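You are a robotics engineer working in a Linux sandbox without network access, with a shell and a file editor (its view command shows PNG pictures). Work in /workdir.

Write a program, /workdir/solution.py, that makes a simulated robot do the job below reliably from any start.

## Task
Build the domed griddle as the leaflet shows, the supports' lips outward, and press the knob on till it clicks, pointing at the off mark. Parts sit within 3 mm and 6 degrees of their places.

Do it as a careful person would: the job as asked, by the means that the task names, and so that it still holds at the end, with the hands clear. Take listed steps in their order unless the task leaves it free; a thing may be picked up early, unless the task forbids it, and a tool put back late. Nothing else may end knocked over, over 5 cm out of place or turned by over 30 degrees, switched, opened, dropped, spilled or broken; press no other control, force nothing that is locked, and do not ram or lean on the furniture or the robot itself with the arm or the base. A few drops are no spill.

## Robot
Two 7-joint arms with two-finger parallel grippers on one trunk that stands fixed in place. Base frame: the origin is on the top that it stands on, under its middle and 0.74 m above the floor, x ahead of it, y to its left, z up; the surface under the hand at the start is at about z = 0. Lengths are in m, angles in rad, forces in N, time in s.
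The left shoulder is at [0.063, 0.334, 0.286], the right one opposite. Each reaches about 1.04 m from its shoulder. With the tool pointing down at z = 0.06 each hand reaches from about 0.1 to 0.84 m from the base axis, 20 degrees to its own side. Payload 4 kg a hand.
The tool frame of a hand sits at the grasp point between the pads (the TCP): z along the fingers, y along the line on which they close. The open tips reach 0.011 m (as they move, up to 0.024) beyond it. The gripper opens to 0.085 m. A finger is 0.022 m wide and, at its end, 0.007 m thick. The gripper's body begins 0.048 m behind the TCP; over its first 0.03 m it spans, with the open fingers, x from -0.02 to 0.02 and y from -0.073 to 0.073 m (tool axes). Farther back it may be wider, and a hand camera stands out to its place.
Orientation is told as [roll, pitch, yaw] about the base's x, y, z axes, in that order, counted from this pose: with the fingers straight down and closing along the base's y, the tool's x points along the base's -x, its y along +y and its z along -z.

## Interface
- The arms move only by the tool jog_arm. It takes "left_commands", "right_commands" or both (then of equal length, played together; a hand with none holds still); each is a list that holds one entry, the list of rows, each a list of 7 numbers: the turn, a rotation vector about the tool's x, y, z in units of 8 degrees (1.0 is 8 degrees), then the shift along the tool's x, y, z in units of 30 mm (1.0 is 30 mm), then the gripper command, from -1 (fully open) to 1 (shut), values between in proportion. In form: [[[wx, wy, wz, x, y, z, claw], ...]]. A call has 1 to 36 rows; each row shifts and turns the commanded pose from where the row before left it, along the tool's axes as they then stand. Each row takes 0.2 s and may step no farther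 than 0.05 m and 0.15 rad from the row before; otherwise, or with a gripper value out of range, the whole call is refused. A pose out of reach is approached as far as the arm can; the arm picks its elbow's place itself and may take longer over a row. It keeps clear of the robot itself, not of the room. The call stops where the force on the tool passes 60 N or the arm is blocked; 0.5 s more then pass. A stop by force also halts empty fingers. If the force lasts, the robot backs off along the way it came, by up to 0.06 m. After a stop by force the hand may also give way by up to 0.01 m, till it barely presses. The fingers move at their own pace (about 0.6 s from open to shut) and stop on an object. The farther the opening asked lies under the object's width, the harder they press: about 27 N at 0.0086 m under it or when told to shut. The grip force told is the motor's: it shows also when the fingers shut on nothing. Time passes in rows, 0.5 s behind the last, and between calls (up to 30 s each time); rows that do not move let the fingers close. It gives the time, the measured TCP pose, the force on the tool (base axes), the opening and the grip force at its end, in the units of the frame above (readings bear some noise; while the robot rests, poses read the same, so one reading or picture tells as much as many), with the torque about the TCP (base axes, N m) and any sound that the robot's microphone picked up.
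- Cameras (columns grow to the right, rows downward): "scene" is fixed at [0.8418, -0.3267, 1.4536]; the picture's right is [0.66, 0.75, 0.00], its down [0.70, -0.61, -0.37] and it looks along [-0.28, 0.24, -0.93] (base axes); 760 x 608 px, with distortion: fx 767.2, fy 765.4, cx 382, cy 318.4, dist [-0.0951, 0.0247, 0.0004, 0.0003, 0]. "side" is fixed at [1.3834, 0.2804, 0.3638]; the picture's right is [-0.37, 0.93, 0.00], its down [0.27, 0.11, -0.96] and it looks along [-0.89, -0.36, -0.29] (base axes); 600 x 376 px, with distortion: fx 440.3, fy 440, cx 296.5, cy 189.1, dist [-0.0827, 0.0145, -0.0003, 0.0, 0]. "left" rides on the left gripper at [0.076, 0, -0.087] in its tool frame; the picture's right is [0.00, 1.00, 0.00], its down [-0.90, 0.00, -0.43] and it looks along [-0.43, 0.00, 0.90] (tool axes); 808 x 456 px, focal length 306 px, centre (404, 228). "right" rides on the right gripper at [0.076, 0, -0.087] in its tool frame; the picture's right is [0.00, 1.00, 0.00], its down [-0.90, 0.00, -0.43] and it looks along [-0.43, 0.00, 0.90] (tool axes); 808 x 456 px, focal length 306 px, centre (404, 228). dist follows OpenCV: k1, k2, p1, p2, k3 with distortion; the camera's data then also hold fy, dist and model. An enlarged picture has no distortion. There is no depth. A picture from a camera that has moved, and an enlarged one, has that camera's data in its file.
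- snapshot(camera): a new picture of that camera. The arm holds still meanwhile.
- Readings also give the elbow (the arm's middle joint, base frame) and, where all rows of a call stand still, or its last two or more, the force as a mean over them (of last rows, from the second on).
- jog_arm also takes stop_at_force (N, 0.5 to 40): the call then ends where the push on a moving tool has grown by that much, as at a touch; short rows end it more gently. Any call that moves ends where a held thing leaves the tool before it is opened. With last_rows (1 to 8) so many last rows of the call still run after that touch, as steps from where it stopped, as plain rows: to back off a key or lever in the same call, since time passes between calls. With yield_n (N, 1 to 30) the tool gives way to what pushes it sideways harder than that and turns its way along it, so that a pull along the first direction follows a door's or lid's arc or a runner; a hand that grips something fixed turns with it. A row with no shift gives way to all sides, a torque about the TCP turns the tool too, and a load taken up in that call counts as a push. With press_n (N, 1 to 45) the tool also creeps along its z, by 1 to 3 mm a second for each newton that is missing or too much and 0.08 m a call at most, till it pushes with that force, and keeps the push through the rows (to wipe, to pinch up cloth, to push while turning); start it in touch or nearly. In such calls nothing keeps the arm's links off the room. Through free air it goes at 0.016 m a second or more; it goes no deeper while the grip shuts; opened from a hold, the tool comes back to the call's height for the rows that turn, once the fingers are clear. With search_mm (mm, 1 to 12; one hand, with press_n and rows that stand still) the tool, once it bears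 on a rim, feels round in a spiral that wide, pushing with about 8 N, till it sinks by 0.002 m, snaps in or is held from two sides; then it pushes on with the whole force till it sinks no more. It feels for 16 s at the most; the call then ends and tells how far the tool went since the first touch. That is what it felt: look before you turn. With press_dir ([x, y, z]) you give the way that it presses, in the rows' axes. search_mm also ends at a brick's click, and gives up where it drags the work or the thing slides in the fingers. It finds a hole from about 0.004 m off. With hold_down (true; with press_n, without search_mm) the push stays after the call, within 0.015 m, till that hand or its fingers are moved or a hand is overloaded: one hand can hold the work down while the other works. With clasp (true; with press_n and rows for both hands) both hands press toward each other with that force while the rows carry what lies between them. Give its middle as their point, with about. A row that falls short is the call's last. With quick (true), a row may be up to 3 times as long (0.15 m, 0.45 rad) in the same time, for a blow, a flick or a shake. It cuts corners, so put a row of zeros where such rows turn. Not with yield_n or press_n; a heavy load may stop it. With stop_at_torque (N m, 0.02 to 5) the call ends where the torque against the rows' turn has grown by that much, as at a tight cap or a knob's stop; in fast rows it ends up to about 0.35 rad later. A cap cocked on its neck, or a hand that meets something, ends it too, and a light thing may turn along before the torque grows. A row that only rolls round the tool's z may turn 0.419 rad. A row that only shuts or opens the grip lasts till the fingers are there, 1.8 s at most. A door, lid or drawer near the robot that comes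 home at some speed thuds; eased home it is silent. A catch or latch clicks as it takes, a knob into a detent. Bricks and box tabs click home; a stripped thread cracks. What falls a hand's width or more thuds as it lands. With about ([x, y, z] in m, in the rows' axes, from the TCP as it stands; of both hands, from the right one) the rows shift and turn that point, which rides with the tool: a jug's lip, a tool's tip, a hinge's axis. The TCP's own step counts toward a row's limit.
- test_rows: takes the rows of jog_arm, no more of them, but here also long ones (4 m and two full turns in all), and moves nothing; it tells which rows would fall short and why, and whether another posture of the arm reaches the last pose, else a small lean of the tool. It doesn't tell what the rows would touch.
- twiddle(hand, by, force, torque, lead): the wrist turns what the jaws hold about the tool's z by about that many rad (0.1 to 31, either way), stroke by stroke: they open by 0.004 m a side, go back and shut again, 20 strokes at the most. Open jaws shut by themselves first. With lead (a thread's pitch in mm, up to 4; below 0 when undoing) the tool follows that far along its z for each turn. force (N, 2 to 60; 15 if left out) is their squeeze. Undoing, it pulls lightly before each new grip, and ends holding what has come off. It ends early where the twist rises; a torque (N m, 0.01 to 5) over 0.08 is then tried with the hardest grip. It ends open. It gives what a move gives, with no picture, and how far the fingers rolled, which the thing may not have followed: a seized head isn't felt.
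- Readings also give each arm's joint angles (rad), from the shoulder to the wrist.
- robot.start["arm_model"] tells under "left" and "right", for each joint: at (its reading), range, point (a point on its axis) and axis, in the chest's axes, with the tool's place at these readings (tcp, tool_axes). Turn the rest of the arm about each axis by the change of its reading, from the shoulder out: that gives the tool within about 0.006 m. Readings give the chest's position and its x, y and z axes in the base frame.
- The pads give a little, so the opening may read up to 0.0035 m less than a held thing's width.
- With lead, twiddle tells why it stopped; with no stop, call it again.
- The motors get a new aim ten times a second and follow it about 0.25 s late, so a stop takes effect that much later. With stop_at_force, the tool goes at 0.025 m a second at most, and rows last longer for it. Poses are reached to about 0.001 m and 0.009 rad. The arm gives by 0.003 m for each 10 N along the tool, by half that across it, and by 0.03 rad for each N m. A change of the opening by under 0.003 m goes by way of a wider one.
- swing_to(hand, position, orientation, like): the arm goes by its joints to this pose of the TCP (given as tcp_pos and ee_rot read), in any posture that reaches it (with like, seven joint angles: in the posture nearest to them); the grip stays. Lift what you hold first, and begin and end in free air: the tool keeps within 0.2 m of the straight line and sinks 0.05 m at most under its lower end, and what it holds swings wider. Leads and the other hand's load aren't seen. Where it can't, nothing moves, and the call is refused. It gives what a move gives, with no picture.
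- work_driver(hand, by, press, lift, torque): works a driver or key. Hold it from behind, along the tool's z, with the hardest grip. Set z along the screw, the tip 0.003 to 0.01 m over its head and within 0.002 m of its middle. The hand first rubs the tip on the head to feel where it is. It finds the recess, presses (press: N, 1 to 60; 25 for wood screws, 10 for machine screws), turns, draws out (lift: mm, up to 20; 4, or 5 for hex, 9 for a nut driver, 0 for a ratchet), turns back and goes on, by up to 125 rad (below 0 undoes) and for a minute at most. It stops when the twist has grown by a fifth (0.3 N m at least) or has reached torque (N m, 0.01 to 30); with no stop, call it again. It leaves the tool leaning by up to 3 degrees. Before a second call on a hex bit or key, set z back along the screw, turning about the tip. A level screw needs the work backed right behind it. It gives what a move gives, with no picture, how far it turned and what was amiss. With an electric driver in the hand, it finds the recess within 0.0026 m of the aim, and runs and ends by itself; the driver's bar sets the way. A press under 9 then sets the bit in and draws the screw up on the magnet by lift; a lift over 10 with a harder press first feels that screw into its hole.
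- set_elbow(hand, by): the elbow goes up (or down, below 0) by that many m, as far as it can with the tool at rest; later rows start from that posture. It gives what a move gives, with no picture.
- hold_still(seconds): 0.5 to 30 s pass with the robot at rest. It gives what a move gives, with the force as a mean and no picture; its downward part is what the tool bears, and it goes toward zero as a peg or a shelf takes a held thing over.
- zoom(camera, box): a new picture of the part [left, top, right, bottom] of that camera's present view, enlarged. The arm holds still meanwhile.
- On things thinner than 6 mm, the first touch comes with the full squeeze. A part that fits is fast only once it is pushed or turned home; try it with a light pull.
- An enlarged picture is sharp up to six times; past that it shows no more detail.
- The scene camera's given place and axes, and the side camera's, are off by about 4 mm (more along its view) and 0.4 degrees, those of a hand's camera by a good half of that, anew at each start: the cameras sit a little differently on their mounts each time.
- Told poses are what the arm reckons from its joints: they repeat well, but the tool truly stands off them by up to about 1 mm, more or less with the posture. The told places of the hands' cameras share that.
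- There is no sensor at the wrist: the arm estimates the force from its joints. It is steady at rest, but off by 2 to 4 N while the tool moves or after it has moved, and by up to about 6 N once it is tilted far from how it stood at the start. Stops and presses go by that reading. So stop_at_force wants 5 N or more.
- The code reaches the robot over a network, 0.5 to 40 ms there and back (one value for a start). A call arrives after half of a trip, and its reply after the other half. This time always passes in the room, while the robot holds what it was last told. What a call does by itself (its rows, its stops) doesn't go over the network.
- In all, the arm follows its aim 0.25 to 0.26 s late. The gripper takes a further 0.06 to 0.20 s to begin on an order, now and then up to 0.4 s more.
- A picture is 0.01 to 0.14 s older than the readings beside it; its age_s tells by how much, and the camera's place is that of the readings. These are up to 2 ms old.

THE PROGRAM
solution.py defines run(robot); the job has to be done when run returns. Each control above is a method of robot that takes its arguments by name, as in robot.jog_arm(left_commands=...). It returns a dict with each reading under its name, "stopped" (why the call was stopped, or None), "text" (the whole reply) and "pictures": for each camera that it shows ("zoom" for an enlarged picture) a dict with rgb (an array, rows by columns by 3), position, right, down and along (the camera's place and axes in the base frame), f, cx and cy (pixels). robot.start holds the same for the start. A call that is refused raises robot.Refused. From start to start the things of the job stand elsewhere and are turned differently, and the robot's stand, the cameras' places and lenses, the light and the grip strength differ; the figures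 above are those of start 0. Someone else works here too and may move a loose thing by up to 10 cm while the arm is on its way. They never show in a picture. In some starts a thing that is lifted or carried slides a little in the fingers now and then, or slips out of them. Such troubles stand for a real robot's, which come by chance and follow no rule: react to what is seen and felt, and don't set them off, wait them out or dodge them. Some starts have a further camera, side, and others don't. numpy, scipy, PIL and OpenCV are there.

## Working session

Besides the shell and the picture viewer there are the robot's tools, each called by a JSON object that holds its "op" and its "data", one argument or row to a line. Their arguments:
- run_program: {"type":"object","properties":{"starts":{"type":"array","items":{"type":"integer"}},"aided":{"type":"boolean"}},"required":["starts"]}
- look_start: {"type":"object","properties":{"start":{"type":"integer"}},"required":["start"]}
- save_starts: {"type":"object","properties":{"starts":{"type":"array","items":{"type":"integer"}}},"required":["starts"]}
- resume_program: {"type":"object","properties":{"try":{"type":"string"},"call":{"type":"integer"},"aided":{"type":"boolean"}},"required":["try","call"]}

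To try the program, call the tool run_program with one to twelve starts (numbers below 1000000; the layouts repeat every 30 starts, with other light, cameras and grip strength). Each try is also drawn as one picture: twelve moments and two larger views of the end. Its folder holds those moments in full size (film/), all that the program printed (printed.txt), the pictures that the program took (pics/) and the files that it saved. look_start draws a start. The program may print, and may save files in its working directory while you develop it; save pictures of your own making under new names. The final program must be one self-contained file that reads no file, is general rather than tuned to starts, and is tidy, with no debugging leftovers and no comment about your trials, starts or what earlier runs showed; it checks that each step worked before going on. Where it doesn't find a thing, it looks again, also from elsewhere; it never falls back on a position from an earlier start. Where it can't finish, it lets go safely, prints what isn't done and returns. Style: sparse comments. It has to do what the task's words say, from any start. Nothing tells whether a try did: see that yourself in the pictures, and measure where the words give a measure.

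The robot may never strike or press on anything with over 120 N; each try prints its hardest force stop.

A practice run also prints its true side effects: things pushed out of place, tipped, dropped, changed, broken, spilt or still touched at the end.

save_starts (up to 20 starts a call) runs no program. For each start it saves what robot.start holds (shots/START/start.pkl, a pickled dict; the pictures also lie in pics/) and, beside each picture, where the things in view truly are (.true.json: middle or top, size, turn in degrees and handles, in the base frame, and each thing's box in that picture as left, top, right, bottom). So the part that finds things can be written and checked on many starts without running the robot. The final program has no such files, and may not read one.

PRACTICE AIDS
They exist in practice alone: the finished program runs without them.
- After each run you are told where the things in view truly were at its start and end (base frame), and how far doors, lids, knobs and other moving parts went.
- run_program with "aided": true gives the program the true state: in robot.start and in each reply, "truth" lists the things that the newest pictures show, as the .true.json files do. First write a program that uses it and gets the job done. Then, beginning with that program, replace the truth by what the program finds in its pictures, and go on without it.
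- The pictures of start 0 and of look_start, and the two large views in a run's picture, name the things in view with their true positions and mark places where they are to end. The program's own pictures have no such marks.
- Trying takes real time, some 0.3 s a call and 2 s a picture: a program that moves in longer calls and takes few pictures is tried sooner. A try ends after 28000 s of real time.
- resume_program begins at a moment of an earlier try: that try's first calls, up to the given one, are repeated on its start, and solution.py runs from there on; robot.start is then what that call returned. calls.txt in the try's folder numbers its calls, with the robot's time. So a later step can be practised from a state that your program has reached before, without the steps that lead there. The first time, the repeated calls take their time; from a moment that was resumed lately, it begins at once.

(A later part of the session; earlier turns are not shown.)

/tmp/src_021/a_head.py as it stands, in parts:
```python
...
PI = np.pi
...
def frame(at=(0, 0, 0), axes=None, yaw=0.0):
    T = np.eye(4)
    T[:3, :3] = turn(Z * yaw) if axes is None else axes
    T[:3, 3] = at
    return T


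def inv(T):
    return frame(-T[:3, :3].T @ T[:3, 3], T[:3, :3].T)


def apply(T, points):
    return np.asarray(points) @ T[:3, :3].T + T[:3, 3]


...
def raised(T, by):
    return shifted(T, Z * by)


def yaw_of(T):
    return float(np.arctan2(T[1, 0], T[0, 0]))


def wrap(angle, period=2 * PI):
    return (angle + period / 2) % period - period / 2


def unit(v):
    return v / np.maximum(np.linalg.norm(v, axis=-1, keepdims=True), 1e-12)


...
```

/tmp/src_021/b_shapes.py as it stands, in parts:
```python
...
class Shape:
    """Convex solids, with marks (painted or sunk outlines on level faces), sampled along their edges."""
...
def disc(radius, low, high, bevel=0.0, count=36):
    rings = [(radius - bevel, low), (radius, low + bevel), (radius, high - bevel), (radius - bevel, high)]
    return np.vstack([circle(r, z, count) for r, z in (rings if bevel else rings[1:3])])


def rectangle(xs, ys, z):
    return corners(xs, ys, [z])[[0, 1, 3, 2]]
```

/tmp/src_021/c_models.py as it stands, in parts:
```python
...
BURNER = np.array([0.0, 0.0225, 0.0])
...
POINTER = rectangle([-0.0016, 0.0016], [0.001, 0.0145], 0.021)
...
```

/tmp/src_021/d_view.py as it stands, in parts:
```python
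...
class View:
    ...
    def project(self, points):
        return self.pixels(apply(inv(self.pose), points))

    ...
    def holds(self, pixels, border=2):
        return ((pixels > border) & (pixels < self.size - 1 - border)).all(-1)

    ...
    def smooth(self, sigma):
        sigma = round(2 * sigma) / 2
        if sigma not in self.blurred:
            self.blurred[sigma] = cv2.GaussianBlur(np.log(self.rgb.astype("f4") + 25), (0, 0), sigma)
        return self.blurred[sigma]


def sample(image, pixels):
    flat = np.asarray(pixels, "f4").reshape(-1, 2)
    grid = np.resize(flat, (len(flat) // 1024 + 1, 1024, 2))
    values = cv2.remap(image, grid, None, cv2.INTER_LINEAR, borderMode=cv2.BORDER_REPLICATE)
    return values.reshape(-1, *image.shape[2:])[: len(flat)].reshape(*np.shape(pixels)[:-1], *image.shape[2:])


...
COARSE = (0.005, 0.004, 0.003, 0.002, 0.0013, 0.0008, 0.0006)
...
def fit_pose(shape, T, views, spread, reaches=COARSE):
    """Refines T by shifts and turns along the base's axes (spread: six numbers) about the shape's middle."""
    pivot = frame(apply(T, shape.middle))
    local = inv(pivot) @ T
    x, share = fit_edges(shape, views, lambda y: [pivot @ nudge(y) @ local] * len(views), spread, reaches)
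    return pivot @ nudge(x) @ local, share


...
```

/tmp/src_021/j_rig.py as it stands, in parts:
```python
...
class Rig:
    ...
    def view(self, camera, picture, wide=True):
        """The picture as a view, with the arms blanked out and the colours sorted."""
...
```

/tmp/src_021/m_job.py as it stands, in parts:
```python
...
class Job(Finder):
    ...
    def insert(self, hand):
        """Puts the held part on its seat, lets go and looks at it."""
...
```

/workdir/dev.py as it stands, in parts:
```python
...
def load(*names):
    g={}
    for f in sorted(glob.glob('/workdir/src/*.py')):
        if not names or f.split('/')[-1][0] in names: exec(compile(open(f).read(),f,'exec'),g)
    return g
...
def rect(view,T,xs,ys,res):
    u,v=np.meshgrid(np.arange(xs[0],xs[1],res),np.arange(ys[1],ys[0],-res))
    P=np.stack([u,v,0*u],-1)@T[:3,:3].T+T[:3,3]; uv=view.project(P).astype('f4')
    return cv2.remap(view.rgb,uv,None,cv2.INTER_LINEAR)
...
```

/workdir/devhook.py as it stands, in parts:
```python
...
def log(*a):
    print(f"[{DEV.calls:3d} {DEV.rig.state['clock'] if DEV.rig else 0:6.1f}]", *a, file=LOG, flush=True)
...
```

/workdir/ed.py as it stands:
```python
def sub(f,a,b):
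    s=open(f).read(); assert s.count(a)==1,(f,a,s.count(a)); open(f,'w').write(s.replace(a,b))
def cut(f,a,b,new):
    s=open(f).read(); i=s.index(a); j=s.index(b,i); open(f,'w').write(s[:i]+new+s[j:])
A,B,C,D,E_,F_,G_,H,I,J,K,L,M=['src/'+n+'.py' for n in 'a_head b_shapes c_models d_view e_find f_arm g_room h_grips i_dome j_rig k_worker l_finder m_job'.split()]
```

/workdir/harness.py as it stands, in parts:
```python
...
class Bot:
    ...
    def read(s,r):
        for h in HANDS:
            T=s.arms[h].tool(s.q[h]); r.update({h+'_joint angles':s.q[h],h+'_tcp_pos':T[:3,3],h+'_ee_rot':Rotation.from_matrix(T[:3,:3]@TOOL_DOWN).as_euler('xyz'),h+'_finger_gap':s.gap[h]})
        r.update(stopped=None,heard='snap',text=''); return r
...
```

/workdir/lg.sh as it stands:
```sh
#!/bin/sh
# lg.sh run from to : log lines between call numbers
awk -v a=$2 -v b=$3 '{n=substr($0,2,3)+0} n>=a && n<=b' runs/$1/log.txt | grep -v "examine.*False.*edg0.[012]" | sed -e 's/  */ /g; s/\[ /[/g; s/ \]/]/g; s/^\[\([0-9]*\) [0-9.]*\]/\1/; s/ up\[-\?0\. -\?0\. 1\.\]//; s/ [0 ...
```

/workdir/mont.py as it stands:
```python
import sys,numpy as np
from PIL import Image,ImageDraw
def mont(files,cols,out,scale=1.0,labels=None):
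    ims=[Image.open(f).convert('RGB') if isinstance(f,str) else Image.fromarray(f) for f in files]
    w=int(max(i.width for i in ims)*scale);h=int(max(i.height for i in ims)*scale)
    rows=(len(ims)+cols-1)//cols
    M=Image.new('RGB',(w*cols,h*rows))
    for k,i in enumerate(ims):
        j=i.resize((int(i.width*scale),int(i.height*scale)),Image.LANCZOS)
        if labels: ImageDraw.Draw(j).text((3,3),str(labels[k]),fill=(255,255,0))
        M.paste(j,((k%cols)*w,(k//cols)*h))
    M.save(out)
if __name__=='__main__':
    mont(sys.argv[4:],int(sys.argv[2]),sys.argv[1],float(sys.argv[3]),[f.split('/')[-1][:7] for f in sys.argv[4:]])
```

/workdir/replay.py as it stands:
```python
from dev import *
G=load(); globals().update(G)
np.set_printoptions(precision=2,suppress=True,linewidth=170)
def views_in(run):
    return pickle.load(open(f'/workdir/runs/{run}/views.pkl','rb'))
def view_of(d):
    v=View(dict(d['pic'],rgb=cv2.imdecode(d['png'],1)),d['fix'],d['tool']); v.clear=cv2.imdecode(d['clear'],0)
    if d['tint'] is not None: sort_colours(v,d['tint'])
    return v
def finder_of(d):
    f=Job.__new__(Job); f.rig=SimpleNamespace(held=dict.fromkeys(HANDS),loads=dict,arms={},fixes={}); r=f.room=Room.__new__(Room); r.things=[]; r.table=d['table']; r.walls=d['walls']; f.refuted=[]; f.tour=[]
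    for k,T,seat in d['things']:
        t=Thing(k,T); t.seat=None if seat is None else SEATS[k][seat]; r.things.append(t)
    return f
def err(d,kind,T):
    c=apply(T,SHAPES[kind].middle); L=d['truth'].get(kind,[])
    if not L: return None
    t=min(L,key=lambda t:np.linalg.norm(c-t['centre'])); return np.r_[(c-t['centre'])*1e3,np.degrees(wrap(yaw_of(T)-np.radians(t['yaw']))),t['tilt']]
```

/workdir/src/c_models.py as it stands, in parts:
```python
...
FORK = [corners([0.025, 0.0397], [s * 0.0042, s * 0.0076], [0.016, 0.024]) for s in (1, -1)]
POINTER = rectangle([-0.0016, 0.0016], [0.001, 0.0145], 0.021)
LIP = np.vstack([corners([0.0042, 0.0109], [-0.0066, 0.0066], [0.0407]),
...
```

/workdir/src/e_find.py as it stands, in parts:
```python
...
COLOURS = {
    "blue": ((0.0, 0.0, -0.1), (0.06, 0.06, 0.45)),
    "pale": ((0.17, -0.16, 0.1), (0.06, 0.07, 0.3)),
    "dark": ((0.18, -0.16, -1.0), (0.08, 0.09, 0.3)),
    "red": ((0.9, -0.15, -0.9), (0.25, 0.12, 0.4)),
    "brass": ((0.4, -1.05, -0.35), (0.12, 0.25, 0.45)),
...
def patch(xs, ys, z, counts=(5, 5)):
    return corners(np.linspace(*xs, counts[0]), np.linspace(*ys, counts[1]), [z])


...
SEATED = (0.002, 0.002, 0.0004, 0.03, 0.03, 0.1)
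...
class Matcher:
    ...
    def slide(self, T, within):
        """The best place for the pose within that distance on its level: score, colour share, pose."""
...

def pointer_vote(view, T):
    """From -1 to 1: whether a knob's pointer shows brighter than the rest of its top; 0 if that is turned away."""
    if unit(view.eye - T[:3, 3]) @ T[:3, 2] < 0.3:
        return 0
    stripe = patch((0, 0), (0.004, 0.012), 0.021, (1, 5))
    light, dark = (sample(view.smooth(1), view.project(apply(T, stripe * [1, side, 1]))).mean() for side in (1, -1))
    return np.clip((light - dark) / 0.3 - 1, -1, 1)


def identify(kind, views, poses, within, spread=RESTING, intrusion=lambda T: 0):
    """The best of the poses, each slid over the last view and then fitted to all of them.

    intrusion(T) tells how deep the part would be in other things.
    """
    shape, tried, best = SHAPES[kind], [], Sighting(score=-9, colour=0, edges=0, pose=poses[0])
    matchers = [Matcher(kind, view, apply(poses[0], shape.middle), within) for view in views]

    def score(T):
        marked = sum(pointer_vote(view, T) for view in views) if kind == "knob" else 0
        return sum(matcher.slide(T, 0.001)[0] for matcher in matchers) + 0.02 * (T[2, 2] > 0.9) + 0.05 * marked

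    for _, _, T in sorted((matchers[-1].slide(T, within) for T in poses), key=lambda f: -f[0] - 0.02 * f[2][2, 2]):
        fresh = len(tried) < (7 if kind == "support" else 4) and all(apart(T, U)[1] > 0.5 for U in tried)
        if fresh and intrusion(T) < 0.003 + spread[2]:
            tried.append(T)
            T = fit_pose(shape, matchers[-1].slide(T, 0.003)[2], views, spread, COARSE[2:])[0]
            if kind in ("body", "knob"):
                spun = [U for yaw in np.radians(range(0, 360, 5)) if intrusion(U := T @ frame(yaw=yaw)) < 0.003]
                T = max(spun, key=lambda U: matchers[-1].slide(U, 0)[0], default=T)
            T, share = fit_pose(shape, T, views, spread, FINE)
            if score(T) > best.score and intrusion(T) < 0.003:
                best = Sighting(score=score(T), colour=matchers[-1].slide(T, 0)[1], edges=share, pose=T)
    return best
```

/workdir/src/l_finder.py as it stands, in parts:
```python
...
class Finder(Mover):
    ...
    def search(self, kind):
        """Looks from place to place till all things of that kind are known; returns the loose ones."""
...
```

```bash
cd /workdir && grep -n "^\[.*\] !" runs/022_start6/log.txt runs/022_start2/log.txt | cut -c1-160
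```

```text
runs/022_start6/log.txt:94:[ 66  131.9] ! take the cap isn't gripped
runs/022_start6/log.txt:95:[ 66  131.9] ! fit_part the cap isn't gripped
runs/022_start6/log.txt:111:[ 74  151.4] ! study the cap isn't where it was
runs/022_start6/log.txt:112:[ 74  151.4] ! fit_part the cap isn't where it was
runs/022_start6/log.txt:201:[139  273.5] ! fit_part the support can't be put there with this grip
runs/022_start6/log.txt:326:[236  445.7] ! fit_dome the dome slipped out of the fingers
runs/022_start2/log.txt:299:[219  365.6] ! fit_dome the dome slipped out of the fingers
runs/022_start2/log.txt:335:[230  402.2] ! fit_dome the dome isn't where it was
```

```bash
cd /workdir && ./lg.sh 022_start3 200 214 230 | grep -v "swing\|route" ; ./lg.sh 022_start3 295 305 230 | grep -v "swing\|route"; echo; ./lg.sh 022_start6 58 76 200; python - <<'E'
import glob,re,collections
C=collections.Counter()
for f in sorted(glob.glob('/workdir/runs/0*_start*/log.txt')):
    last=None
    L=open(f).read().split('\n')
    for i,l in enumerate(L):
        m=re.search(r'plan_carry c.* left w([\d.]+) lean(\d+).* right w([\d.]+) lean(\d+)',l)
        if m: last=m.groups()
        if last and 'test ' in l:
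            nxt=L[i+1]
            slip='left the tool' in nxt
            C[('left',last[0])]+=1; C[('right',last[2])]+=1
            if slip: print(f.split('/')[-2],last,nxt[:230])
            last=None
print(C)
E
```

```text
200 dome fit [384.5 472.5 0.1] yaw108.3 ERR[0.5 -0.5 -0.6] dyaw0.3 tilt0 share0.84
200 plan_carry c1.5 [412.1 118.4 82.1] yaw85.9 left w0.068 lean0
201 . jog_a 1 l[397.1 444.4 222.2] F[0.6 -0.7 0.5] g0.0851 r[52.2 -103.5 415.2] F[0.3 -0.3 0.8] g0.0851 
205 dome fit [384.5 472.6 0.1] yaw108.3 ERR[0.5 -0.4 -0.6] dyaw0.3 tilt0 share0.71
206 . jog_a 1 l[343.8 597. 120.] F[0.6 -0.8 -0.1] g0.0851 r[431.2 330.5 120.1] F[0.6 -0.8 1.1] g0.0851 
207 . jog_a 22 stop_=7 l[343.7 596.5 27.] F[1.5 -1.3 -0.2] g0.0851 r[425.5 346.6 27.7] F[1.4 -0.9 1.4] g0.0851 
208 . jog_a 1 l[343.7 596.4 27.2] F[1.6 -1.4 0.8] g0.0675 r[425.5 346.4 27.9] F[-0.4 0.5 -0.3] g0.068 
209 . test every row is in reach
210 . jog_a 23 l[352.8 561. 142.5] F[3. -0.1 0.3] g0.0 r[423.8 308.2 143.6] F[-1. -1.1 -0.8] g0.068 STOP in row 10 (left hand): the held thing left the tool 
210 ! carry the dome slipped out of the fingers
210 ! fit_dome the dome slipped out of the fingers
210 > ease_down
211 . jog_a 33 stop_=6 r[425.7 306.6 28.8] F[-0.1 -1. -1.] g0.068 STOP in row 32 (right hand): touch 
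212 . jog_a 1 r[425.6 306.6 28.8] F[-0.7 -0.2 -0.3] g0.0843 
213 . jog_a 9 r[430.4 285.5 140.] F[1.1 -0.2 -0.7] g0.0843 
214 . jog_a 1 l[351.6 562.9 141.5] F[2.4 -1.1 -0.6] g0.012 
214 > fit_dome
214 > inspect
295 . jog_a 1 l[285.8 552.8 120.5] F[2.1 -0.5 -0.6] g0.0325 r[351.5 301.7 120.4] F[1.2 -0.9 0.4] g0.0851 
296 . jog_a 22 stop_=7 l[278.1 550.8 36.9] F[1.3 -0.3 -0.6] g0.0325 r[351.7 302.7 27.7] F[-0.3 -0.2 1.1] g0.0851 
297 . jog_a 1 l[278.1 550.8 36.9] F[1.7 -0.2 0.1] g0.0179 r[351.7 302.7 28.] F[-0.6 -1.8 1.6] g0.068 
298 . test every row is in reach
299 . jog_a 25 l[424.2 246.9 152.] F[0. -2.3 -4.5] g0.0179 r[401.5 -10.8 144.4] F[1.2 1.5 -1.6] g0.068 
299 carry
301 measure_base [389.9 119.9 0.4] yaw-94.2 ERR[-0.2 -0.1 2.9] dyaw-0.2 tilt0 share0.73
301 dome fit [411.6 117.9 116.2] yaw85.5 up[-0.01 -0. 1.] ERR[0.6 0.2 1.5] dyaw-0.5 tilt1 share0.73
302 . test every row is in reach
303 . jog_a 4 l[424.2 247.7 135.6] F[-0.2 -3.5 -2.] g0.0179 r[402.8 -10. 124.4] F[2.3 2.1 0.4] g0.068 
303 carry
305 measure_base [390.2 119.7 0.5] yaw-94.1 ERR[0.1 -0.3 3.] dyaw-0.1 tilt0 share0.77
305 dome fit [412.2 118.9 97.6] yaw85.9 ERR[0.3 -0. 0.9] dyaw-0.1 tilt0 share0.74

58 . swing 0 l[312.9 -54.9 128.3] F[1.3 1.5 -2.6] g0.0655 dq0.02 
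59 rack fit [435.8 -130.2 0.] yaw89.7 share0.90
59 examine knob True col-0.00 edg0.64 [349.9 -173. 20.6] yaw-114.9 up[-0. -0. -1.] ERR[0.9 -0. -0.7] dyaw-93.9 tilt0
60 examine cap True col0.64 edg0.63 [312.8 -58.2 0.] yaw-1.1 ERR[0.8 -0.2 -0.5] dyaw127.9 tilt0
60 plan_move cap left goal[322.5 134.8 63.8] yaw0.8 c1.4 w0.0556 lean0
60 > take
61 . jog_a 1 l[314. -54.4 128.3] F[0.3 2.2 -2.5] g0.0684 
62 . swing 0 l[312.6 -57.8 115.] F[1.6 1.1 -2.] g0.0684 dq0.02 
63 examine cap True col0.71 edg0.62 [313.1 -58.3 0.1] yaw-1.2 ERR[1. -0.3 -0.4] dyaw127.8 tilt0
64 . jog_a 1 l[314.3 -57.6 115.2] F[0. 0.2 -1.2] g0.0684 
65 . jog_a 18 stop_=7 l[313.4 -58.7 29.6] F[-1.6 -0.3 -0.7] g0.0684 
66 . jog_a 1 l[313.4 -58.6 29.6] F[-1.4 -0.5 -0.2] g0.0 
66 ! take the cap isn't gripped
66 ! fit_part the cap isn't gripped
67 . jog_a 1 l[313.4 -58.6 29.6] F[-1.4 -0.3 -0.6] g0.012 
68 . jog_a 9 l[313.4 -58.4 140.9] F[0.1 -1.1 -4.] g0.012 
68 > fit_part cap
68 plan_move cap right goal[322.5 134.8 63.8] yaw75.8 c1.6 w0.0556 lean0
68 > study cap
69 . swing 0 l[287.1 328.9 415.1] F[0.6 -1.8 -0.1] g0.012 dq0.01 
70 . swing 0 r[311.6 -56.6 127.7] F[0.1 -0.3 -0.3] g0.0853 dq0.02 
71 rack fit [435.5 -130.8 0.] yaw90.1 share0.90
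71 examine knob True col0.12 edg0.64 [349.8 -174.3 0.] yaw-19.8 ERR[0.8 -1.4 -0.7] dyaw1.2 tilt0
73 . swing 0 r[311.8 -58.8 128.4] F[0.3 0.1 -0.8] g0.0853 dq0.03 
74 > forget cap
74 ! study the cap isn't where it was
74 ! fit_part the cap isn't where it was
74 > fit_part cap
75 spotted cap [262. -24. 0.] yaw0.0 ERR[-0. 1. -0.5] dyaw129.0 tilt0
75 plan_move cap right goal[322.5 134.8 63.8] yaw-44.2 c1.5 w0.0556 lean0
75 > study cap
76 . swing 0 r[260.5 -24.9 128.2] F[0.4 -0.1 -1.] g0.0853 dq0.01 
021_start22 ('0.018', '15', '0.068', '15') [340  510.1]   . jog_a 23 l[247.7 556.2 145.9] F[ 2.8 -0.8 -1.1] g0.0176 r[215.7 297.1 141.4] F[-1.   0.2 -0.8] g0.0  STOP in row 8 (right hand): the held thing left the tool 
022_start3 ('0.068', '0', '0.068', '30') [210  374.7]   . jog_a 23 l[352.8 561.  142.5] F[ 3.  -0.1  0.3] g0.0 r[423.8 308.2 143.6] F[-1.  -1.1 -0.8] g0.068  STOP in row 10 (left hand): the held thing left the tool 
022_start3 ('0.068', '0', '0.068', '15') [233  421.2]   . jog_a 24 l[350.7 557.3 140.5] F[ 1.4 -0.3 -2.5] g0.068 r[425.5 307.5 138.9] F[ 0.2 -0.7  0.1] g0.0  STOP in row 8 (right hand): the held thing left the tool 
022_start3 ('0.018', '15', '0.068', '15') [276  492.6]   . jog_a 26 l[282.2 548.5 151.7] F[ 1.8 -1.6 -1.6] g0.0176 r[356.5 298.3 143.3] F[ 0.2 -0.5 -1.1] g0.0  STOP in row 9 (right hand): the held thing left the tool 
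Counter({('right', '0.018'): 58, ('left', '0.018'): 55, ('left', '0.068'): 23, ('right', '0.068'): 20})
```

```bash
cd /workdir && python - <<'E'
import glob,re,collections
for f in sorted(glob.glob('/workdir/runs/0*_start*/log.txt')):
    L=open(f).read().split('\n'); out=[]; n=0
    for i,l in enumerate(L):
        if '] > take' in l: n+=1
        if 'left the tool' in l:
            k=[re.search(r'the (\w+) slipped',x) for x in L[i+1:i+3]]
            k=[m.group(1) for m in k if m]
            m=re.search(r'\. (\w+) (\d+)',l); r=re.search(r'row (\d+)',l)
            out.append(f"{k[:1]}#{n}:{m.group(1)}{m.group(2)}/{r and r.group(1)}")
    if out: print(f.split('/')[-2],n,*out)
print([f.split('/')[-2] for f in sorted(glob.glob('/workdir/runs/0*_start3/log.txt')+glob.glob('/workdir/runs/0*_start22/log.txt'))])
E
grep -h "plan_carry c" runs/0*_start3/log.txt | sed 's/q\[[^]]*\]\.\.\[[^]]*\]//g' | cut -c1-150
```

```text
[323  526.0] plan_carry c1.5 [411.9 118.2  82. ] yaw85.9 up[-0. -0.  1.] left w0.068 lean0  right w0.068 lean30  1.2s
[497 1001.5] plan_carry c1.6 [412.3 117.9  82. ] yaw86.0 up[ 0. -0.  1.] left w0.068 lean0  right w0.068 lean30  1.2s
[200  344.8] plan_carry c1.5 [412.1 118.4  82.1] yaw85.9 up[-0. -0.  1.] left w0.068 lean0  right w0.068 lean30  1.5s
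[223  394.3] plan_carry c1.2 [412.5 118.8  82.1] yaw85.9 up[-0. -0.  1.] left w0.068 lean0  right w0.068 lean15  1.3s
[252  446.9] plan_carry c1.2 [412.8 118.8  81.8] yaw85.9 up[ 0. -0.  1.] left w0.068 lean0  right w0.068 lean15  1.2s
[266  466.6] plan_carry c1.4 [412.4 118.4  81.9] yaw85.9 up[-0. -0.  1.] left w0.018 lean15  right w0.068 lean15  1.3s
[289  510.7] plan_carry c1.6 [412.8 118.9  82.1] yaw85.9 up[ 0. -0.  1.] left w0.018 lean15  right w0.068 lean0  1.3sTraceback (most recent call last):
  File "<stdin>", line 10, in <module>
AttributeError: 'NoneType' object has no attribute 'group'
```

```bash
cd /workdir && python - <<'E'
import glob,re,collections
for f in sorted(glob.glob('/workdir/runs/0*_start*/log.txt')):
    L=open(f).read().split('\n'); out=[]; n=0
    for i,l in enumerate(L):
        if '] > take' in l: n+=1
        m=re.search(r'\. (\w+) (\d+)',l)
        if 'left the tool' in l and m:
            k=[re.search(r'the (\w+) slipped',x) for x in L[i+1:i+3]]
            k=[m.group(1) for m in k if m]
            r=re.search(r'row (\d+)',l)
            out.append(f"{k[:1]}#{n}:{m.group(1)}{m.group(2)}/{r and r.group(1)}")
    if out: print(f.split('/')[-2],n,*out)
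print([f.split('/')[-2] for f in sorted(glob.glob('/workdir/runs/0*_start3/log.txt')+glob.glob('/workdir/runs/0*_start22/log.txt'))])
E
for f in runs/0*_start3/log.txt; do echo $f; grep -A16 "plan_carry c" $f | grep -m1 -A4 "stop_=7" | cut -c1-200; done
```

```text
013_start15 5 []#5:swing_to0/None
017_start1 6 ['body']#1:jog_a6/6 ['body']#6:jog_a6/6
018_start1 8 ['ring']#2:jog_a7/7
018_start18 9 ['body']#1:jog_a5/5 ['cap']#4:swing0/None ['support']#6:jog_a6/6
018_start24 37 ['ring']#2:jog_a7/7 ['support']#6:jog_a6/6 ['support']#7:swing0/None []#9:swing0/None []#17:swing0/None []#24:swing0/None ['support']#34:jog_a5/5
018_start3 12 ['ring']#2:swing0/None ['support']#5:jog_a8/8
018_start9 6 ['ring']#2:jog_a7/7
019_start18 16 ['body']#2:jog_a6/6 ['body']#3:swing0/None
019_start2 11 ['support']#5:jog_a5/5
019_start24 3 ['cap']#3:swing0/None
019_start4 10 ['cap']#3:jog_a7/7
020_start1 18 ['support']#9:swing0/None ['support']#12:jog_a11/5
020_start10 18 ['support']#6:jog_a6/6 ['support']#10:jog_a7/7 ['support']#13:swing0/None
020_start15 19 ['body']#2:jog_a6/6 ['knob']#17:swing0/None
020_start24 12 ['knob']#11:swing0/None
020_start29 15 ['body']#1:swing0/None ['ring']#3:jog_a7/7 ['ring']#4:jog_a6/6
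020_start3 24 ['body']#1:jog_a6/6 ['cap']#7:jog_a8/8 ['support']#12:jog_a7/7 ['support']#16:swing0/None
021_start22 8 ['dome']#8:jog_a23/8
022_start3 8 ['dome']#8:jog_a23/10 ['dome']#8:jog_a24/8 ['dome']#8:jog_a26/9
022_start4 11 ['ring']#2:jog_a7/7 ['cap']#4:swing0/None ['cap']#5:swing0/None
022_start9 8 ['body']#1:jog_a6/6
['018_start22', '018_start3', '020_start3', '021_start22', '022_start3']
runs/018_start3/log.txt
[331  543.7]   . jog_a 22 stop_=7 l[343.7 596.8  27.1] F[ 0.5  0.9 -0.3] g0.0851 r[426.2 345.8  28.1] F[-1.1 -0.9  2.1] g0.0851   
[332  548.6]   . jog_a 1 l[343.4 596.9  27.3] F[ 1.  -1.1  0.7] g0.068 r[426.1 345.9  28.1] F[-0.9 -0.4  1. ] g0.068   
[333  550.2]   . test every row is in reach
[334  550.2]   . jog_a 26 l[421.2 247.8 140.4] F[ 0.1 -4.2 -4.5] g0.068 r[402.7 -13.5 144.1] F[ 0.   2.4 -1.4] g0.068   
[334  555.9] carry q[ 0.07  0.39 -0.19  2.    0.1   0.77 -1.82] q[ 0.    0.54 -0.62  2.04 -0.36  0.37  1.31] 0.0s
runs/020_start3/log.txt
[505 1013.6]   . jog_a 22 stop_=7 l[344.2 596.5  28. ] F[1.1 1.  0.9] g0.0851 r[426.5 346.8  27.6] F[-0.4 -0.1  0.5] g0.0851   
[506 1018.5]   . jog_a 1 l[344.1 596.6  27.8] F[0.5 0.  1.7] g0.068 r[426.1 346.4  27.8] F[-0.1 -0.6  1.7] g0.068   
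[507 1020.2]   . test every row is in reach
[508 1020.2]   . jog_a 26 l[421.3 247.6 141.8] F[ 0.6  0.8 -3.3] g0.068 r[402.8 -15.3 143.6] F[ 2.2 -0.4 -0.8] g0.068   
[508 1025.9] carry q[ 0.02  0.39 -0.26  1.99  0.14  0.78  1.27] q[-0.02  0.54 -0.64  2.05 -0.34  0.36 -1.84] 0.0s
runs/022_start3/log.txt
[207  368.1]   . jog_a 22 stop_=7 l[343.7 596.5  27. ] F[ 1.5 -1.3 -0.2] g0.0851 r[425.5 346.6  27.7] F[ 1.4 -0.9  1.4] g0.0851   
[208  373.1]   . jog_a 1 l[343.7 596.4  27.2] F[ 1.6 -1.4  0.8] g0.0675 r[425.5 346.4  27.9] F[-0.4  0.5 -0.3] g0.068   
[209  374.7]   . test every row is in reach
[210  374.7]   . jog_a 23 l[352.8 561.  142.5] F[ 3.  -0.1  0.3] g0.0 r[423.8 308.2 143.6] F[-1.  -1.1 -0.8] g0.068  STOP in row 10 (left hand): the held thing left the tool 
[210  377.0] ! carry the dome slipped out of the fingers
```

```bash
cd /workdir && export OMP_NUM_THREADS=1 && cat > /tmp/fin.py <<'E'
import sys,glob,os; sys.path.insert(0,'/workdir')
from replay import *
rows=[]
for f in sorted(glob.glob('/workdir/runs/0*_start*/printed.txt')):
    r=f.split('/')[-2]
    if r<'018' or 'griddle is built' not in open(f).read(): continue
    t=views_in(r)[-1]['truth']; b=t['base'][0]; B=frame([*b['centre'][:2],0],yaw=np.radians(b['yaw']))
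    k=t['knob'][0]; d=t['dome'][0]; bo=t['body'][0]
    L=[l for l in open(f'/workdir/runs/{r}/log.txt') if 'sits knob' in l or 'in_hand knob' in l]
    ih=[l for l in L if 'in_hand' in l][-1].split('dyaw')[1].split()[0]
    ky=wrap(k['yaw']-b['yaw'],360)
    rows.append((ky,wrap(bo['yaw']-b['yaw'],360),wrap(d['yaw']-b['yaw'],180),1e3*np.linalg.norm(apply(inv(B),d['centre'])[:2]-BURNER[:2]),1e3*np.linalg.norm(apply(inv(B),t['cap'][0]['centre'])[:2]-BURNER[:2])))
    if abs(ky)>=2: print(r,ky,ih,[l.split('off')[1].split('yaw')[1].split()[0] for l in L if 'sits' in l])
R=np.array(rows); print(len(R)); print('knob,body,dome yaw, dome mm, cap mm'); print(np.abs(R).max(0),R.std(0),R.mean(0)); print(np.unique(R[:,0],return_counts=True)); print(np.sort(R[:,3]).round(1))
E
python /tmp/fin.py
```

```text
018_start1 3.0 -2.7 ['4.6', '4.0']
020_start1 3.0 -3.3 ['-0.6', '0.1']
020_start10 -3.0 2.7 ['-4.4', '-2.3']
020_start29 -2.0 1.7 ['-0.3', '-4.2', '-1.0']
022_start1 3.0 -3.0 ['-5.2', '0.1', '-0.0', '0.3']
39
knob,body,dome yaw, dome mm, cap mm
[3.   1.   1.   2.08 2.27] [1.18 0.64 0.55 0.47 0.5 ] [ 0.28  0.05 -0.05  0.92  1.3 ]
(array([-3., -2., -1.,  0.,  1.,  3.]), array([ 1,  1,  5, 17, 12,  3]))
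[0.1 0.3 0.3 0.3 0.4 0.4 0.5 0.6 0.6 0.6 0.6 0.6 0.6 0.7 0.7 0.7 0.8 0.8 0.8 0.8 0.8 0.9 0.9 0.9 0.9 1.  1.  1.  1.1 1.3 1.4 1.4 1.5 1.5 1.7 1.7 1.8 1.8 2.1]
```

```bash
cd /workdir && grep -h "knob" runs/022_start1/log.txt | grep "examine\|in_hand\|sits" | cut -c1-170 | tail -12; ls runs/022_start1 | grep knob | tail -9; python mont.py /tmp/t.png 3 0.7 $(ls runs/022_start1/*knob*.jpg | tail -6)
```

```text
[ 37   83.4] examine knob True col0.44 edg0.58 [ 81.7 -35.7  -0. ] yaw129.5 up[0. 0. 1.] ERR[-0.3 -0.7 -0.7] dyaw1.5 tilt0 1.3s
[163  265.8] examine knob True col0.34 edg0.71 [ 81.4 -35.6  -0. ] yaw130.1 up[0. 0. 1.] ERR[-0.5 -0.6 -0.7] dyaw2.1 tilt0 1.4s
[166  270.8] examine knob True col0.06 edg0.74 [ 81.5 -35.2   0.1] yaw125.0 up[-0.  0.  1.] ERR[-0.5 -0.1 -0.6] dyaw-3.0 tilt0 1.4s
[176  287.1] in_hand knob change 0.1mm 1.5deg  ERR[-0.2 -0.4  0.6] dyaw-3.0 tilt1 0.6s
[182  295.9] sits knob False off [-0.1 -0.1  0.1] yaw-5.2 up[-0.  0.  1.] col0.42 edg0.67 ERR[-0.3 -0.7 -0.4] dyaw-7.8 tilt0 0.6s
[185  298.2] sits knob True off [ 0.1 -0.   0.1] yaw0.1 up[0. 0. 1.] col0.45 edg0.73 ERR[-0.4 -0.6 -0.6] dyaw-2.3 tilt0 0.6s
[192  301.0] sits knob False off [0. 0. 0.] yaw-0.0 up[0. 0. 1.] col0.00 edg0.00 ERR[-0.9 -0.2 -0.6] dyaw-2.4 tilt0 0.3s
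[195  304.5] sits knob True off [0.1 0.2 0.1] yaw0.3 up[ 0. -0.  1.] col0.39 edg0.76 ERR[-0.6 -0.6 -0.7] dyaw-2.2 tilt0 0.6s
f037_008_ex_knob.jpg
f163_044_ex_knob.jpg
f166_045_ex_knob.jpg
f176_047_held_knob.jpg
f182_049_sits_knob.jpg
f185_051_sits_knob.jpg
f192_057_sits_knob.jpg
f195_059_sits_knob.jpg
```

View /tmp/t.png

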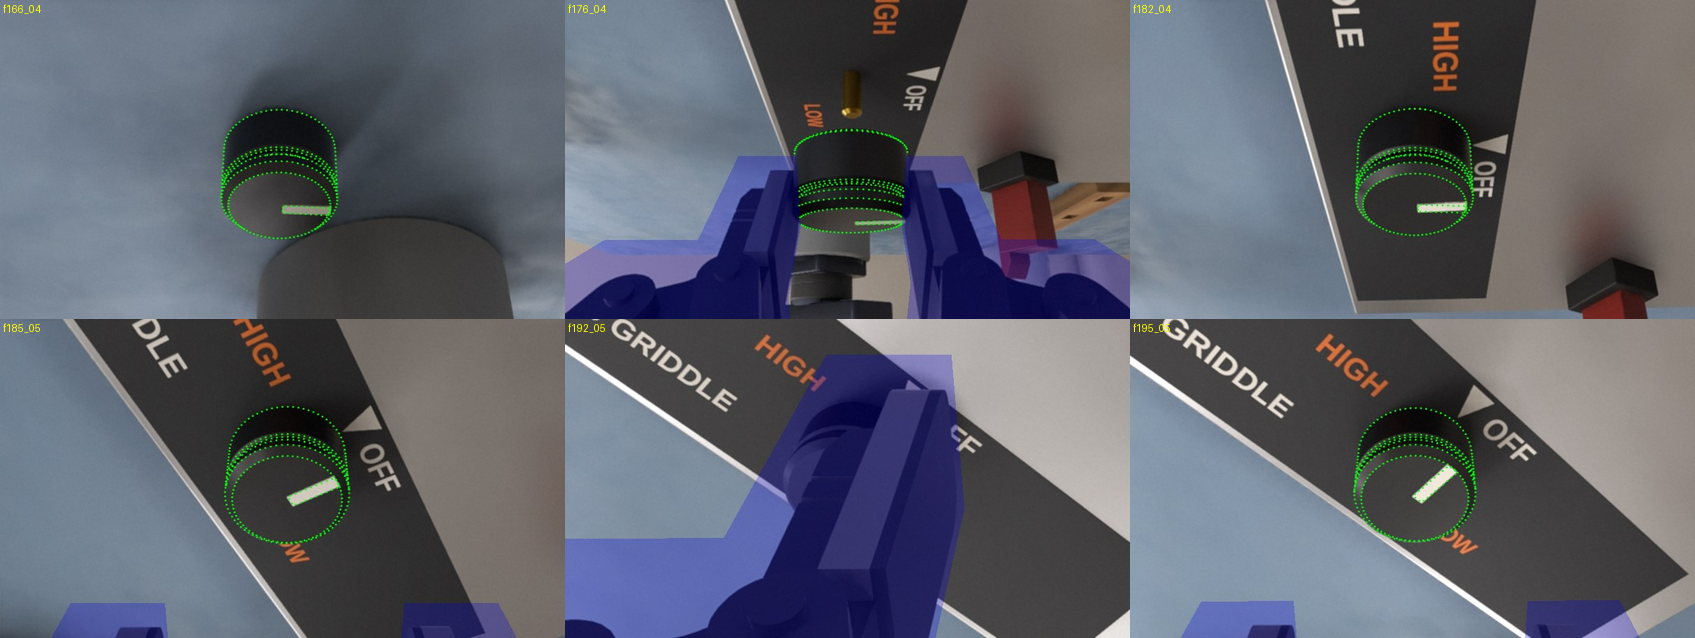

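```bash
cd /workdir && export OMP_NUM_THREADS=1 OPENBLAS_NUM_THREADS=1 && cat > /tmp/kn.py <<'E'
import sys,glob,re,os; sys.path.insert(0,'/workdir')
from replay import *
data=[]
for f in sorted(glob.glob('/workdir/runs/0*_start*/views.pkl')):
    r=f.split('/')[-2]
    if r<'018': continue
    calls={}
    for l in open(f'/workdir/runs/{r}/log.txt'):
        m=re.match(r'\[ *(\d+) +[\d.]+\] (sits knob|examine knob True|in_hand knob)',l)
        if m and 'edg0.00' not in l: calls[int(m.group(1))]=m.group(2)[:2]
    for d in pickle.load(open(f,'rb')):
        if d['call'] in calls and not d['wide'] and 'knob' in d['truth']:
            t=d['truth']['knob'][0]
            if t['tilt']>3: continue
            T=frame(np.array(t['centre'])-0.011*Z,yaw=np.radians(t['yaw']))
            v=view_of(d)
            if not v.holds(v.project(T[:3,3]+0.02*Z),20): continue
            data.append((r,calls[d['call']],{k:d[k] for k in ('pic','png','fix','tool','clear')}|{'tint':None},T))
pickle.dump(data,open('/tmp/knobs.pkl','wb')); print(len(data), t['size'])
E
python /tmp/kn.py; cat > /tmp/kn2.py <<'E'
import sys; sys.path.insert(0,'/workdir')
from replay import *
data=pickle.load(open('/tmp/knobs.pkl','rb'))
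bare=Shape([disc(0.0165, 0, 0.0143, 0.0005), disc(0.0165, 0.0143, 0.0206, 0.002)],spacing=0.0015)
rows=[];ims=[]
for r,k,d,T in data:
    v=view_of(d); U,sh=fit_pose(bare,T,[v],(0.003,0.003,0.0005,0.005,0.005,1e-5),COARSE[2:])
    U=frame(U[:3,3],yaw=yaw_of(T))
    e=unit(apply(inv(U),v.eye)-0.0206*Z)
    im=rect(v,raised(U,0.0206),(-0.008,0.008),(-0.004,0.02),0.0001).astype('f4').mean(2)
    lo,hi=np.percentile(im,[30,95]); im=((im-lo)/(hi-lo)).clip(0,1)
    rows.append((e[0]/e[2],e[1]/e[2],sh,k=='in')); ims.append(im)
rows=np.array(rows); ims=np.array(ims); out=[]
for lo,hi in ((-9,-2),(-2,-1),(-1,-.4),(-.4,.4),(.4,1),(1,2),(2,9)):
    m=(rows[:,0]>lo)&(rows[:,0]<=hi)&(rows[:,2]>0.5)
    if not m.any(): continue
    a=np.median(ims[m],0); p=a[90:150].mean(0); xs=(np.arange(len(p))*0.1-8)[p>0.5*p.max()]
    print(lo,hi,m.sum(),rows[m,0].mean().round(2),xs.min().round(2),xs.max().round(2)); out.append(a)
for lo,hi in ((-9,-2),(-2,-1),(-1,-.4),(-.4,.4),(.4,1),(1,2),(2,9)):
    m=(rows[:,1]>lo)&(rows[:,1]<=hi)&(rows[:,2]>0.5)&(abs(rows[:,0])<1)
    if not m.any(): continue
    a=np.median(ims[m],0); p=a[:,72:88].mean(1); ys=(20-np.arange(len(p))*0.1)[p>0.6*p.max()]
    print('y',lo,hi,m.sum(),rows[m,1].mean().round(2),ys.min().round(2),ys.max().round(2))
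E
python /tmp/kn2.py
```

```text
284 [0.033, 0.033, 0.021]
-9 -2 4 -3.23 1.3 7.5
-2 -1 7 -1.22 -1.1 2.6
-1 -0.4 31 -0.64 -1.3 2.3
-0.4 0.4 209 -0.02 -1.7 1.7
0.4 1 28 0.56 -2.1 1.3
1 2 4 1.17 -2.8 0.7
y -2 -1 1 -1.16 1.4 15.6
y -1 -0.4 20 -0.58 1.3 20.0
y -0.4 0.4 160 0.04 0.9 14.6
y 0.4 1 81 0.66 0.5 14.2
y 1 2 5 1.27 0.1 13.8
y 2 9 1 2.25 -2.1 12.3
```

```bash
cd /workdir && export OMP_NUM_THREADS=1 OPENBLAS_NUM_THREADS=1 && cat > /tmp/kn3.py <<'E'
import sys; sys.path.insert(0,'/workdir')
from replay import *
data=pickle.load(open('/tmp/knobs.pkl','rb'))
V=[]
for r,k,d,T in data:
    v=view_of(d); e=unit(apply(inv(T),v.eye)-0.0206*Z)
    if abs(e[0]/e[2])>0.3 or len(V)%5==0: V.append((v,T,e[0]/e[2],k))
print(len(V))
for top,bev,seam,zs in ((0.0206,0.002,0.0143,0.021),(0.0206,0.002,0.0143,0.0214),(0.021,0.002,0.0143,0.0214),(0.021,0.002,0.0147,0.0214),(0.021,0.0025,0.0147,0.0214),(0.021,0.0015,0.0147,0.0214),(0.0213,0.002,0.0147,0.0215)):
    S=Shape([disc(0.0165, 0, seam, 0.0005), disc(0.0165, seam, top, bev)],[(rectangle([-0.0017, 0.0017], [0.001, 0.0145], zs),Z)],0.0015)
    R=[]
    for v,T,s,k in V:
        U,sh=fit_pose(S,T,[v],(0.003,0.003,0.0004,0.01,0.01,0.2),COARSE[2:])
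        R.append((np.degrees(wrap(yaw_of(U)-yaw_of(T))),s,sh))
    R=np.array(R); m=abs(R[:,1])<1.6
    print(top,bev,seam,zs,'rms',R[m,0].std().round(2),'max',abs(R[m,0]).max().round(1),'slope',np.polyfit(R[m,1],R[m,0],1).round(2),'share',R[m,2].mean().round(3),'grazing',R[~m,0].round(0))
E
python /tmp/kn3.py
```

```text
159
0.0206 0.002 0.0143 0.021 rms 0.98 max 3.8 slope [1.18 0.02] share 0.801 grazing [-1. -2. -0. -0.]
0.0206 0.002 0.0143 0.0214 rms 0.56 max 1.6 slope [ 0.03 -0.03] share 0.802 grazing [ 0. -1. -0. -4.]
0.021 0.002 0.0143 0.0214 rms 0.66 max 1.7 slope [0.24 0.02] share 0.835 grazing [-0.  0. -0. -3.]
0.021 0.002 0.0147 0.0214 rms 0.69 max 1.8 slope [0.47 0.01] share 0.803 grazing [ 0.  0. -2. -3.]
0.021 0.0025 0.0147 0.0214 rms 1.08 max 3.2 slope [-0.18  0.04] share 0.675 grazing [ 0. -0. -2. -4.]
0.021 0.0015 0.0147 0.0214 rms 1.25 max 3.7 slope [ 1.78 -0.06] share 0.76 grazing [ 0.  0. -0. -5.]
0.0213 0.002 0.0147 0.0215 rms 0.78 max 2.5 slope [ 0.9  -0.01] share 0.83 grazing [-1. -1. -2. -4.]
```

```bash
cd /workdir && export OMP_NUM_THREADS=1 OPENBLAS_NUM_THREADS=1 && cat > /tmp/kn4.py <<'E'
import sys; sys.path.insert(0,'/workdir')
from replay import *
data=pickle.load(open('/tmp/knobs.pkl','rb'))
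R=[]
for r,k,d,T in data:
    if k!='si': continue
    v=view_of(d); v.colours=dict.fromkeys(COLOURS,np.zeros(v.clear.shape,'f4'))
    e=unit(apply(inv(T),v.eye)-0.0206*Z)
    P=T@frame(yaw=np.random.default_rng(len(R)).normal(0,0.03))
    s=identify('knob',[v],[P,P@frame(yaw=PI)],0.004,SEATED)
    R.append((np.degrees(wrap(yaw_of(s.pose)-yaw_of(T))),e[0]/e[2],s.edges))
R=np.array(R); m=R[:,2]>0.5
print(len(R),m.sum(),R[m,0].std().round(2),np.sort(np.abs(R[m,0]))[-12:].round(1),R[m,2].mean().round(3))
E
python /tmp/kn4.py; python - <<'E'
from ed import *
sub(C,'POINTER = rectangle([-0.0016, 0.0016], [0.001, 0.0145], 0.021)','POINTER = rectangle([-0.0017, 0.0017], [0.001, 0.0145], 0.0214)')
sub(C,'disc(0.0165, 0.0143, 0.0206, 0.002)','disc(0.0165, 0.0143, 0.021, 0.002)')
sub(E_,'stripe = patch((0, 0), (0.004, 0.012), 0.021, (1, 5))','stripe = patch((0, 0), (0.004, 0.012), POINTER[0, 2], (1, 5))')
E
python /tmp/kn4.py
```

```text
124 122 7.6 [ 4.7  4.9  5.1  5.2  5.3  5.6  5.9  6.3  9.   9.4  9.9 79.2] 0.804
124 122 7.54 [ 4.4  4.7  4.7  4.8  5.1  5.5  5.9  6.8  7.2  8.7 10.  79.3] 0.834
```

```bash
cd /workdir && export OMP_NUM_THREADS=1 OPENBLAS_NUM_THREADS=1 && python - <<'E'
from ed import *
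cut(E_,'def pointer_vote(view, T):','def identify(','''def pointer_light(view, T):
    """How much brighter a knob's pointer shows than the rest of its top; the least that counts if that is turned away."""
    if unit(view.eye - T[:3, 3]) @ T[:3, 2] < 0.3:
        return 0.3
    stripe = patch((-0.0016, 0.0016), (0.004, 0.013), POINTER[0, 2], (5, 6))
    light, dark = (sample(view.smooth(1), view.project(apply(T, stripe * [1, side, 1]))).mean() for side in (1, -1))
    return light - dark


''')
sub(E_,'''        marked = sum(pointer_vote(view, T) for view in views) if kind == "knob" else 0
        return sum(matcher.slide(T, 0.001)[0] for matcher in matchers) + 0.02 * (T[2, 2] > 0.9) + 0.05 * marked
''','''        marked = sum(np.clip(pointer_light(view, T) / 0.3 - 1, -1, 1) for view in views if kind == "knob")
        return sum(matcher.slide(T, 0.001)[0] for matcher in matchers) + 0.02 * (T[2, 2] > 0.9) + 0.05 * marked

    def spin_score(T):
        return pointer_light(views[-1], T) if kind == "knob" else matchers[-1].slide(T, 0)[0]
''')
sub(E_,'T = max(spun, key=lambda U: matchers[-1].slide(U, 0)[0], default=T)','T = max(spun, key=spin_score, default=T)')
E
python /tmp/kn4.py; cat reg.py | head -60; cat regshow.py
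```

```text
124 122 1.18 [ 1.2  1.2  1.3  1.3  1.5  1.6  1.6  1.7  1.8  2.2  2.2 10.7] 0.839
"""regression on stored zoom views: reg.py mode kinds runs..."""
from replay import *
from multiprocessing import Pool
import os
def fo(d):
    f=finder_of(d)
    for t in f.room.things: t.rough=False
    return f
def work(run):
    out=[]
    for d in views_in(run):
        if d['wide'] or d['camera']=='scene' or d['tint'] is None: continue
        if sys.argv[1]=='ex' and not d['held']:
            f=fo(d); v=view_of(d)
            c=[(np.linalg.norm(v.project(t.middle)-v.size/2),i) for i,t in enumerate(f.room.things) if t.kind in PAINT]
            if not c or min(c)[0]>100: continue
            th=f.room.things[min(c)[1]]
            if th.kind not in sys.argv[2].split(',') or th.seat is not None: continue
            e0=err(d,th.kind,th.pose)
            if e0 is None or np.linalg.norm(e0[:2])>25: continue
            th.pose=frame([*th.middle[:2],PLATE*(th.middle[2]>0.04)])
            s=f.examine(th,[v],0.028); out.append((run,d['call'],th.kind,bool(s),s.colour,s.edges,np.degrees(np.arccos(s.pose[2,2]*.99999)),err(d,th.kind,s.pose)))
        if sys.argv[1]=='held' and d['camera'] in d['held']:
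            k,grip=d['held'][d['camera']]
            if k not in sys.argv[2].split(','): continue
            f=fo(d); v=view_of(d); f.rig.held[d['camera']]=l=Plan(thing=Thing(k,None),grip=grip)
            e0=err(d,k,v.tool@grip)
            try: f.in_hand(d['camera'],v); ok=True
            except Trouble: ok=False
            out.append((run,d['call'],k,ok,e0,err(d,k,v.tool@l.grip)))
    return out
if __name__=='__main__':
    cv2.setNumThreads(1)
    runs=[r.split('/')[-2] for p in sys.argv[4:] for r in sorted(glob.glob(f'/workdir/runs/{p}_*/views.pkl'))]
    with Pool(2) as P: R=sum(P.map(work,runs,1),[])
    pickle.dump(R,open(f'/tmp/{sys.argv[3]}.pkl','wb')); print(len(R))
import pickle,sys,numpy as np
np.set_printoptions(precision=1,suppress=True,linewidth=170)
R=pickle.load(open(f'/tmp/{sys.argv[1]}.pkl','rb')); bad=0
for run,call,k,ok,col,edg,tilt,e in R:
    wrong=np.linalg.norm(e[:3])>3 or abs(tilt-e[4])>12 or (k in('knob','body','support') and e[4]<20 and abs(e[3])>8)
    if wrong or not ok: bad+=1; print(run,call,k,ok,f'{col:.2f} {edg:.2f} tilt{tilt:.0f}',e)
print(bad,'of',len(R))
```

```bash
cd /workdir && export OMP_NUM_THREADS=1 OPENBLAS_NUM_THREADS=1 && python reg.py ex knob kx 018 019 020 021 022 && python regshow.py kx | tail -15; python reg.py held knob kh 018 020 021 022; python - <<'E'
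import pickle,numpy as np
R=pickle.load(open('/tmp/kx.pkl','rb')); e=np.array([r[-1] for r in R if r[3] and r[-1][4]<5]); print(len(e),np.sort(abs(e[:,3]))[-8:].round(1),e[:,:3].mean(0).round(2),e[:,:3].std(0).round(2))
R=pickle.load(open('/tmp/kh.pkl','rb')); e=np.array([r[-1] for r in R if r[3]]); print(len(R),len(e),np.sort(abs(e[:,3]))[-8:].round(1),e[:,:3].mean(0).round(2),e[:,:3].std(0).round(2))
for r in R:
    if abs(r[-1][3])>2: print(r[0],r[1],r[4].round(1),r[5].round(1))
E
```

```text
125
018_start1 169 knob True 0.18 0.75 tilt0 [  -0.2   -0.7   -0.6 -137.7    0. ]
020_start1 357 knob True 0.02 0.75 tilt0 [  -0.1   -0.2   -0.5 -131.8    0. ]
020_start15 465 knob False 0.09 0.34 tilt0 [   0.2    2.7   -5.5 -125.3   85. ]
020_start3 429 knob True 0.45 0.62 tilt0 [ -0.8   1.2  -0.5 -81.1 180. ]
020_start3 449 knob False 0.15 0.32 tilt0 [  -0.9   -2.2   -5.5 -128.3   85. ]
022_start1 166 knob True 0.05 0.75 tilt0 [  -0.5   -0.2   -0.5 -132.4    0. ]
6 of 125
35
112 [  1.6   1.8   2.    2.    2.1 131.8 132.4 137.7] [-0.04 -0.12 -0.4 ] [0.57 0.52 0.24]
35 35 [0.8 1.  1.1 1.6 2.5 2.5 2.6 2.9] [ 0.06 -0.21  0.57] [0.59 0.61 0.57]
018_start1 179 [-0.4  0.   1.3 -3.6  1. ] [-0.4 -0.   0.6 -2.5  1. ]
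020_start1 388 [-0.4 -1.1 -0.3 -2.9  0. ] [-0.5 -0.9 -0.5 -2.9  0. ]
022_start1 176 [-0.3 -0.4  0.9 -4.5  1. ] [-0.2 -0.4  0.4 -2.6  1. ]
022_start20 168 [-1.6 -0.2 -1.  -1.6  0. ] [-1.3 -0.4  0.1 -2.5  0. ]
```

```bash
cd /workdir && export OMP_NUM_THREADS=1 OPENBLAS_NUM_THREADS=1 && python - <<'E'
from ed import *
cut(E_,'def pointer_light(view, T):','def identify(','''def pointer_light(view, T):
    """How much brighter a knob's pointer shows than its flanks, in units of a fair contrast; 1 if it is turned away."""
    if unit(view.eye - T[:3, 3]) @ T[:3, 2] < 0.3:
        return 1
    stripe, flanks = (patch((-x, x), (0.004, 0.012), POINTER[0, 2], (n, 6)) for x, n in ((0.0015, 5), (0.004, 2)))
    light, dark = (sample(view.smooth(1), view.project(apply(T, points))).mean() for points in (stripe, flanks))
    return (light - dark) / 0.2


''')
sub(E_,'np.clip(pointer_light(view, T) / 0.3 - 1, -1, 1)','np.clip(pointer_light(view, T) - 1, -1, 1)')
E
cat > /tmp/kn5.py <<'E'
import sys; sys.path.insert(0,'/workdir')
from replay import *
data=pickle.load(open('/tmp/knobs.pkl','rb'))
bare=Shape([disc(0.0165, 0, 0.0143, 0.0005), disc(0.0165, 0.0143, 0.021, 0.002)],spacing=0.0015)
R=[]
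for r,k,d,T in data:
    v=view_of(d); U,sh=fit_pose(bare,T,[v],(0.003,0.003,0.0005,0.005,0.005,1e-5),COARSE[2:]); U=frame(U[:3,3],yaw=yaw_of(T))
    if sh>0.5 and pointer_light(v,U)!=1: R.append((pointer_light(v,U),max(pointer_light(v,U@frame(yaw=a)) for a in np.radians(range(40,321,5)))))
R=np.array(R); print(len(R),np.sort(R[:,0])[:12].round(2),np.sort(R[:,1])[-12:].round(2))
E
python /tmp/kn5.py; python /tmp/kn4.py;  python reg.py ex knob kx 018 019 020 021 022 && python regshow.py kx | tail -15
```

```text
283 [0.48 0.57 0.99 2.15 2.32 2.36 2.53 2.62 2.63 2.64 2.69 2.72] [0.34 0.34 0.37 0.42 0.42 0.42 0.43 0.77 1.32 1.32 1.45 1.62]
124 122 13.04 [  1.2   1.2   1.3   1.3   1.5   1.6   1.6   1.7   1.8   2.2   2.5 144.3] 0.839
125
0 of 125
```

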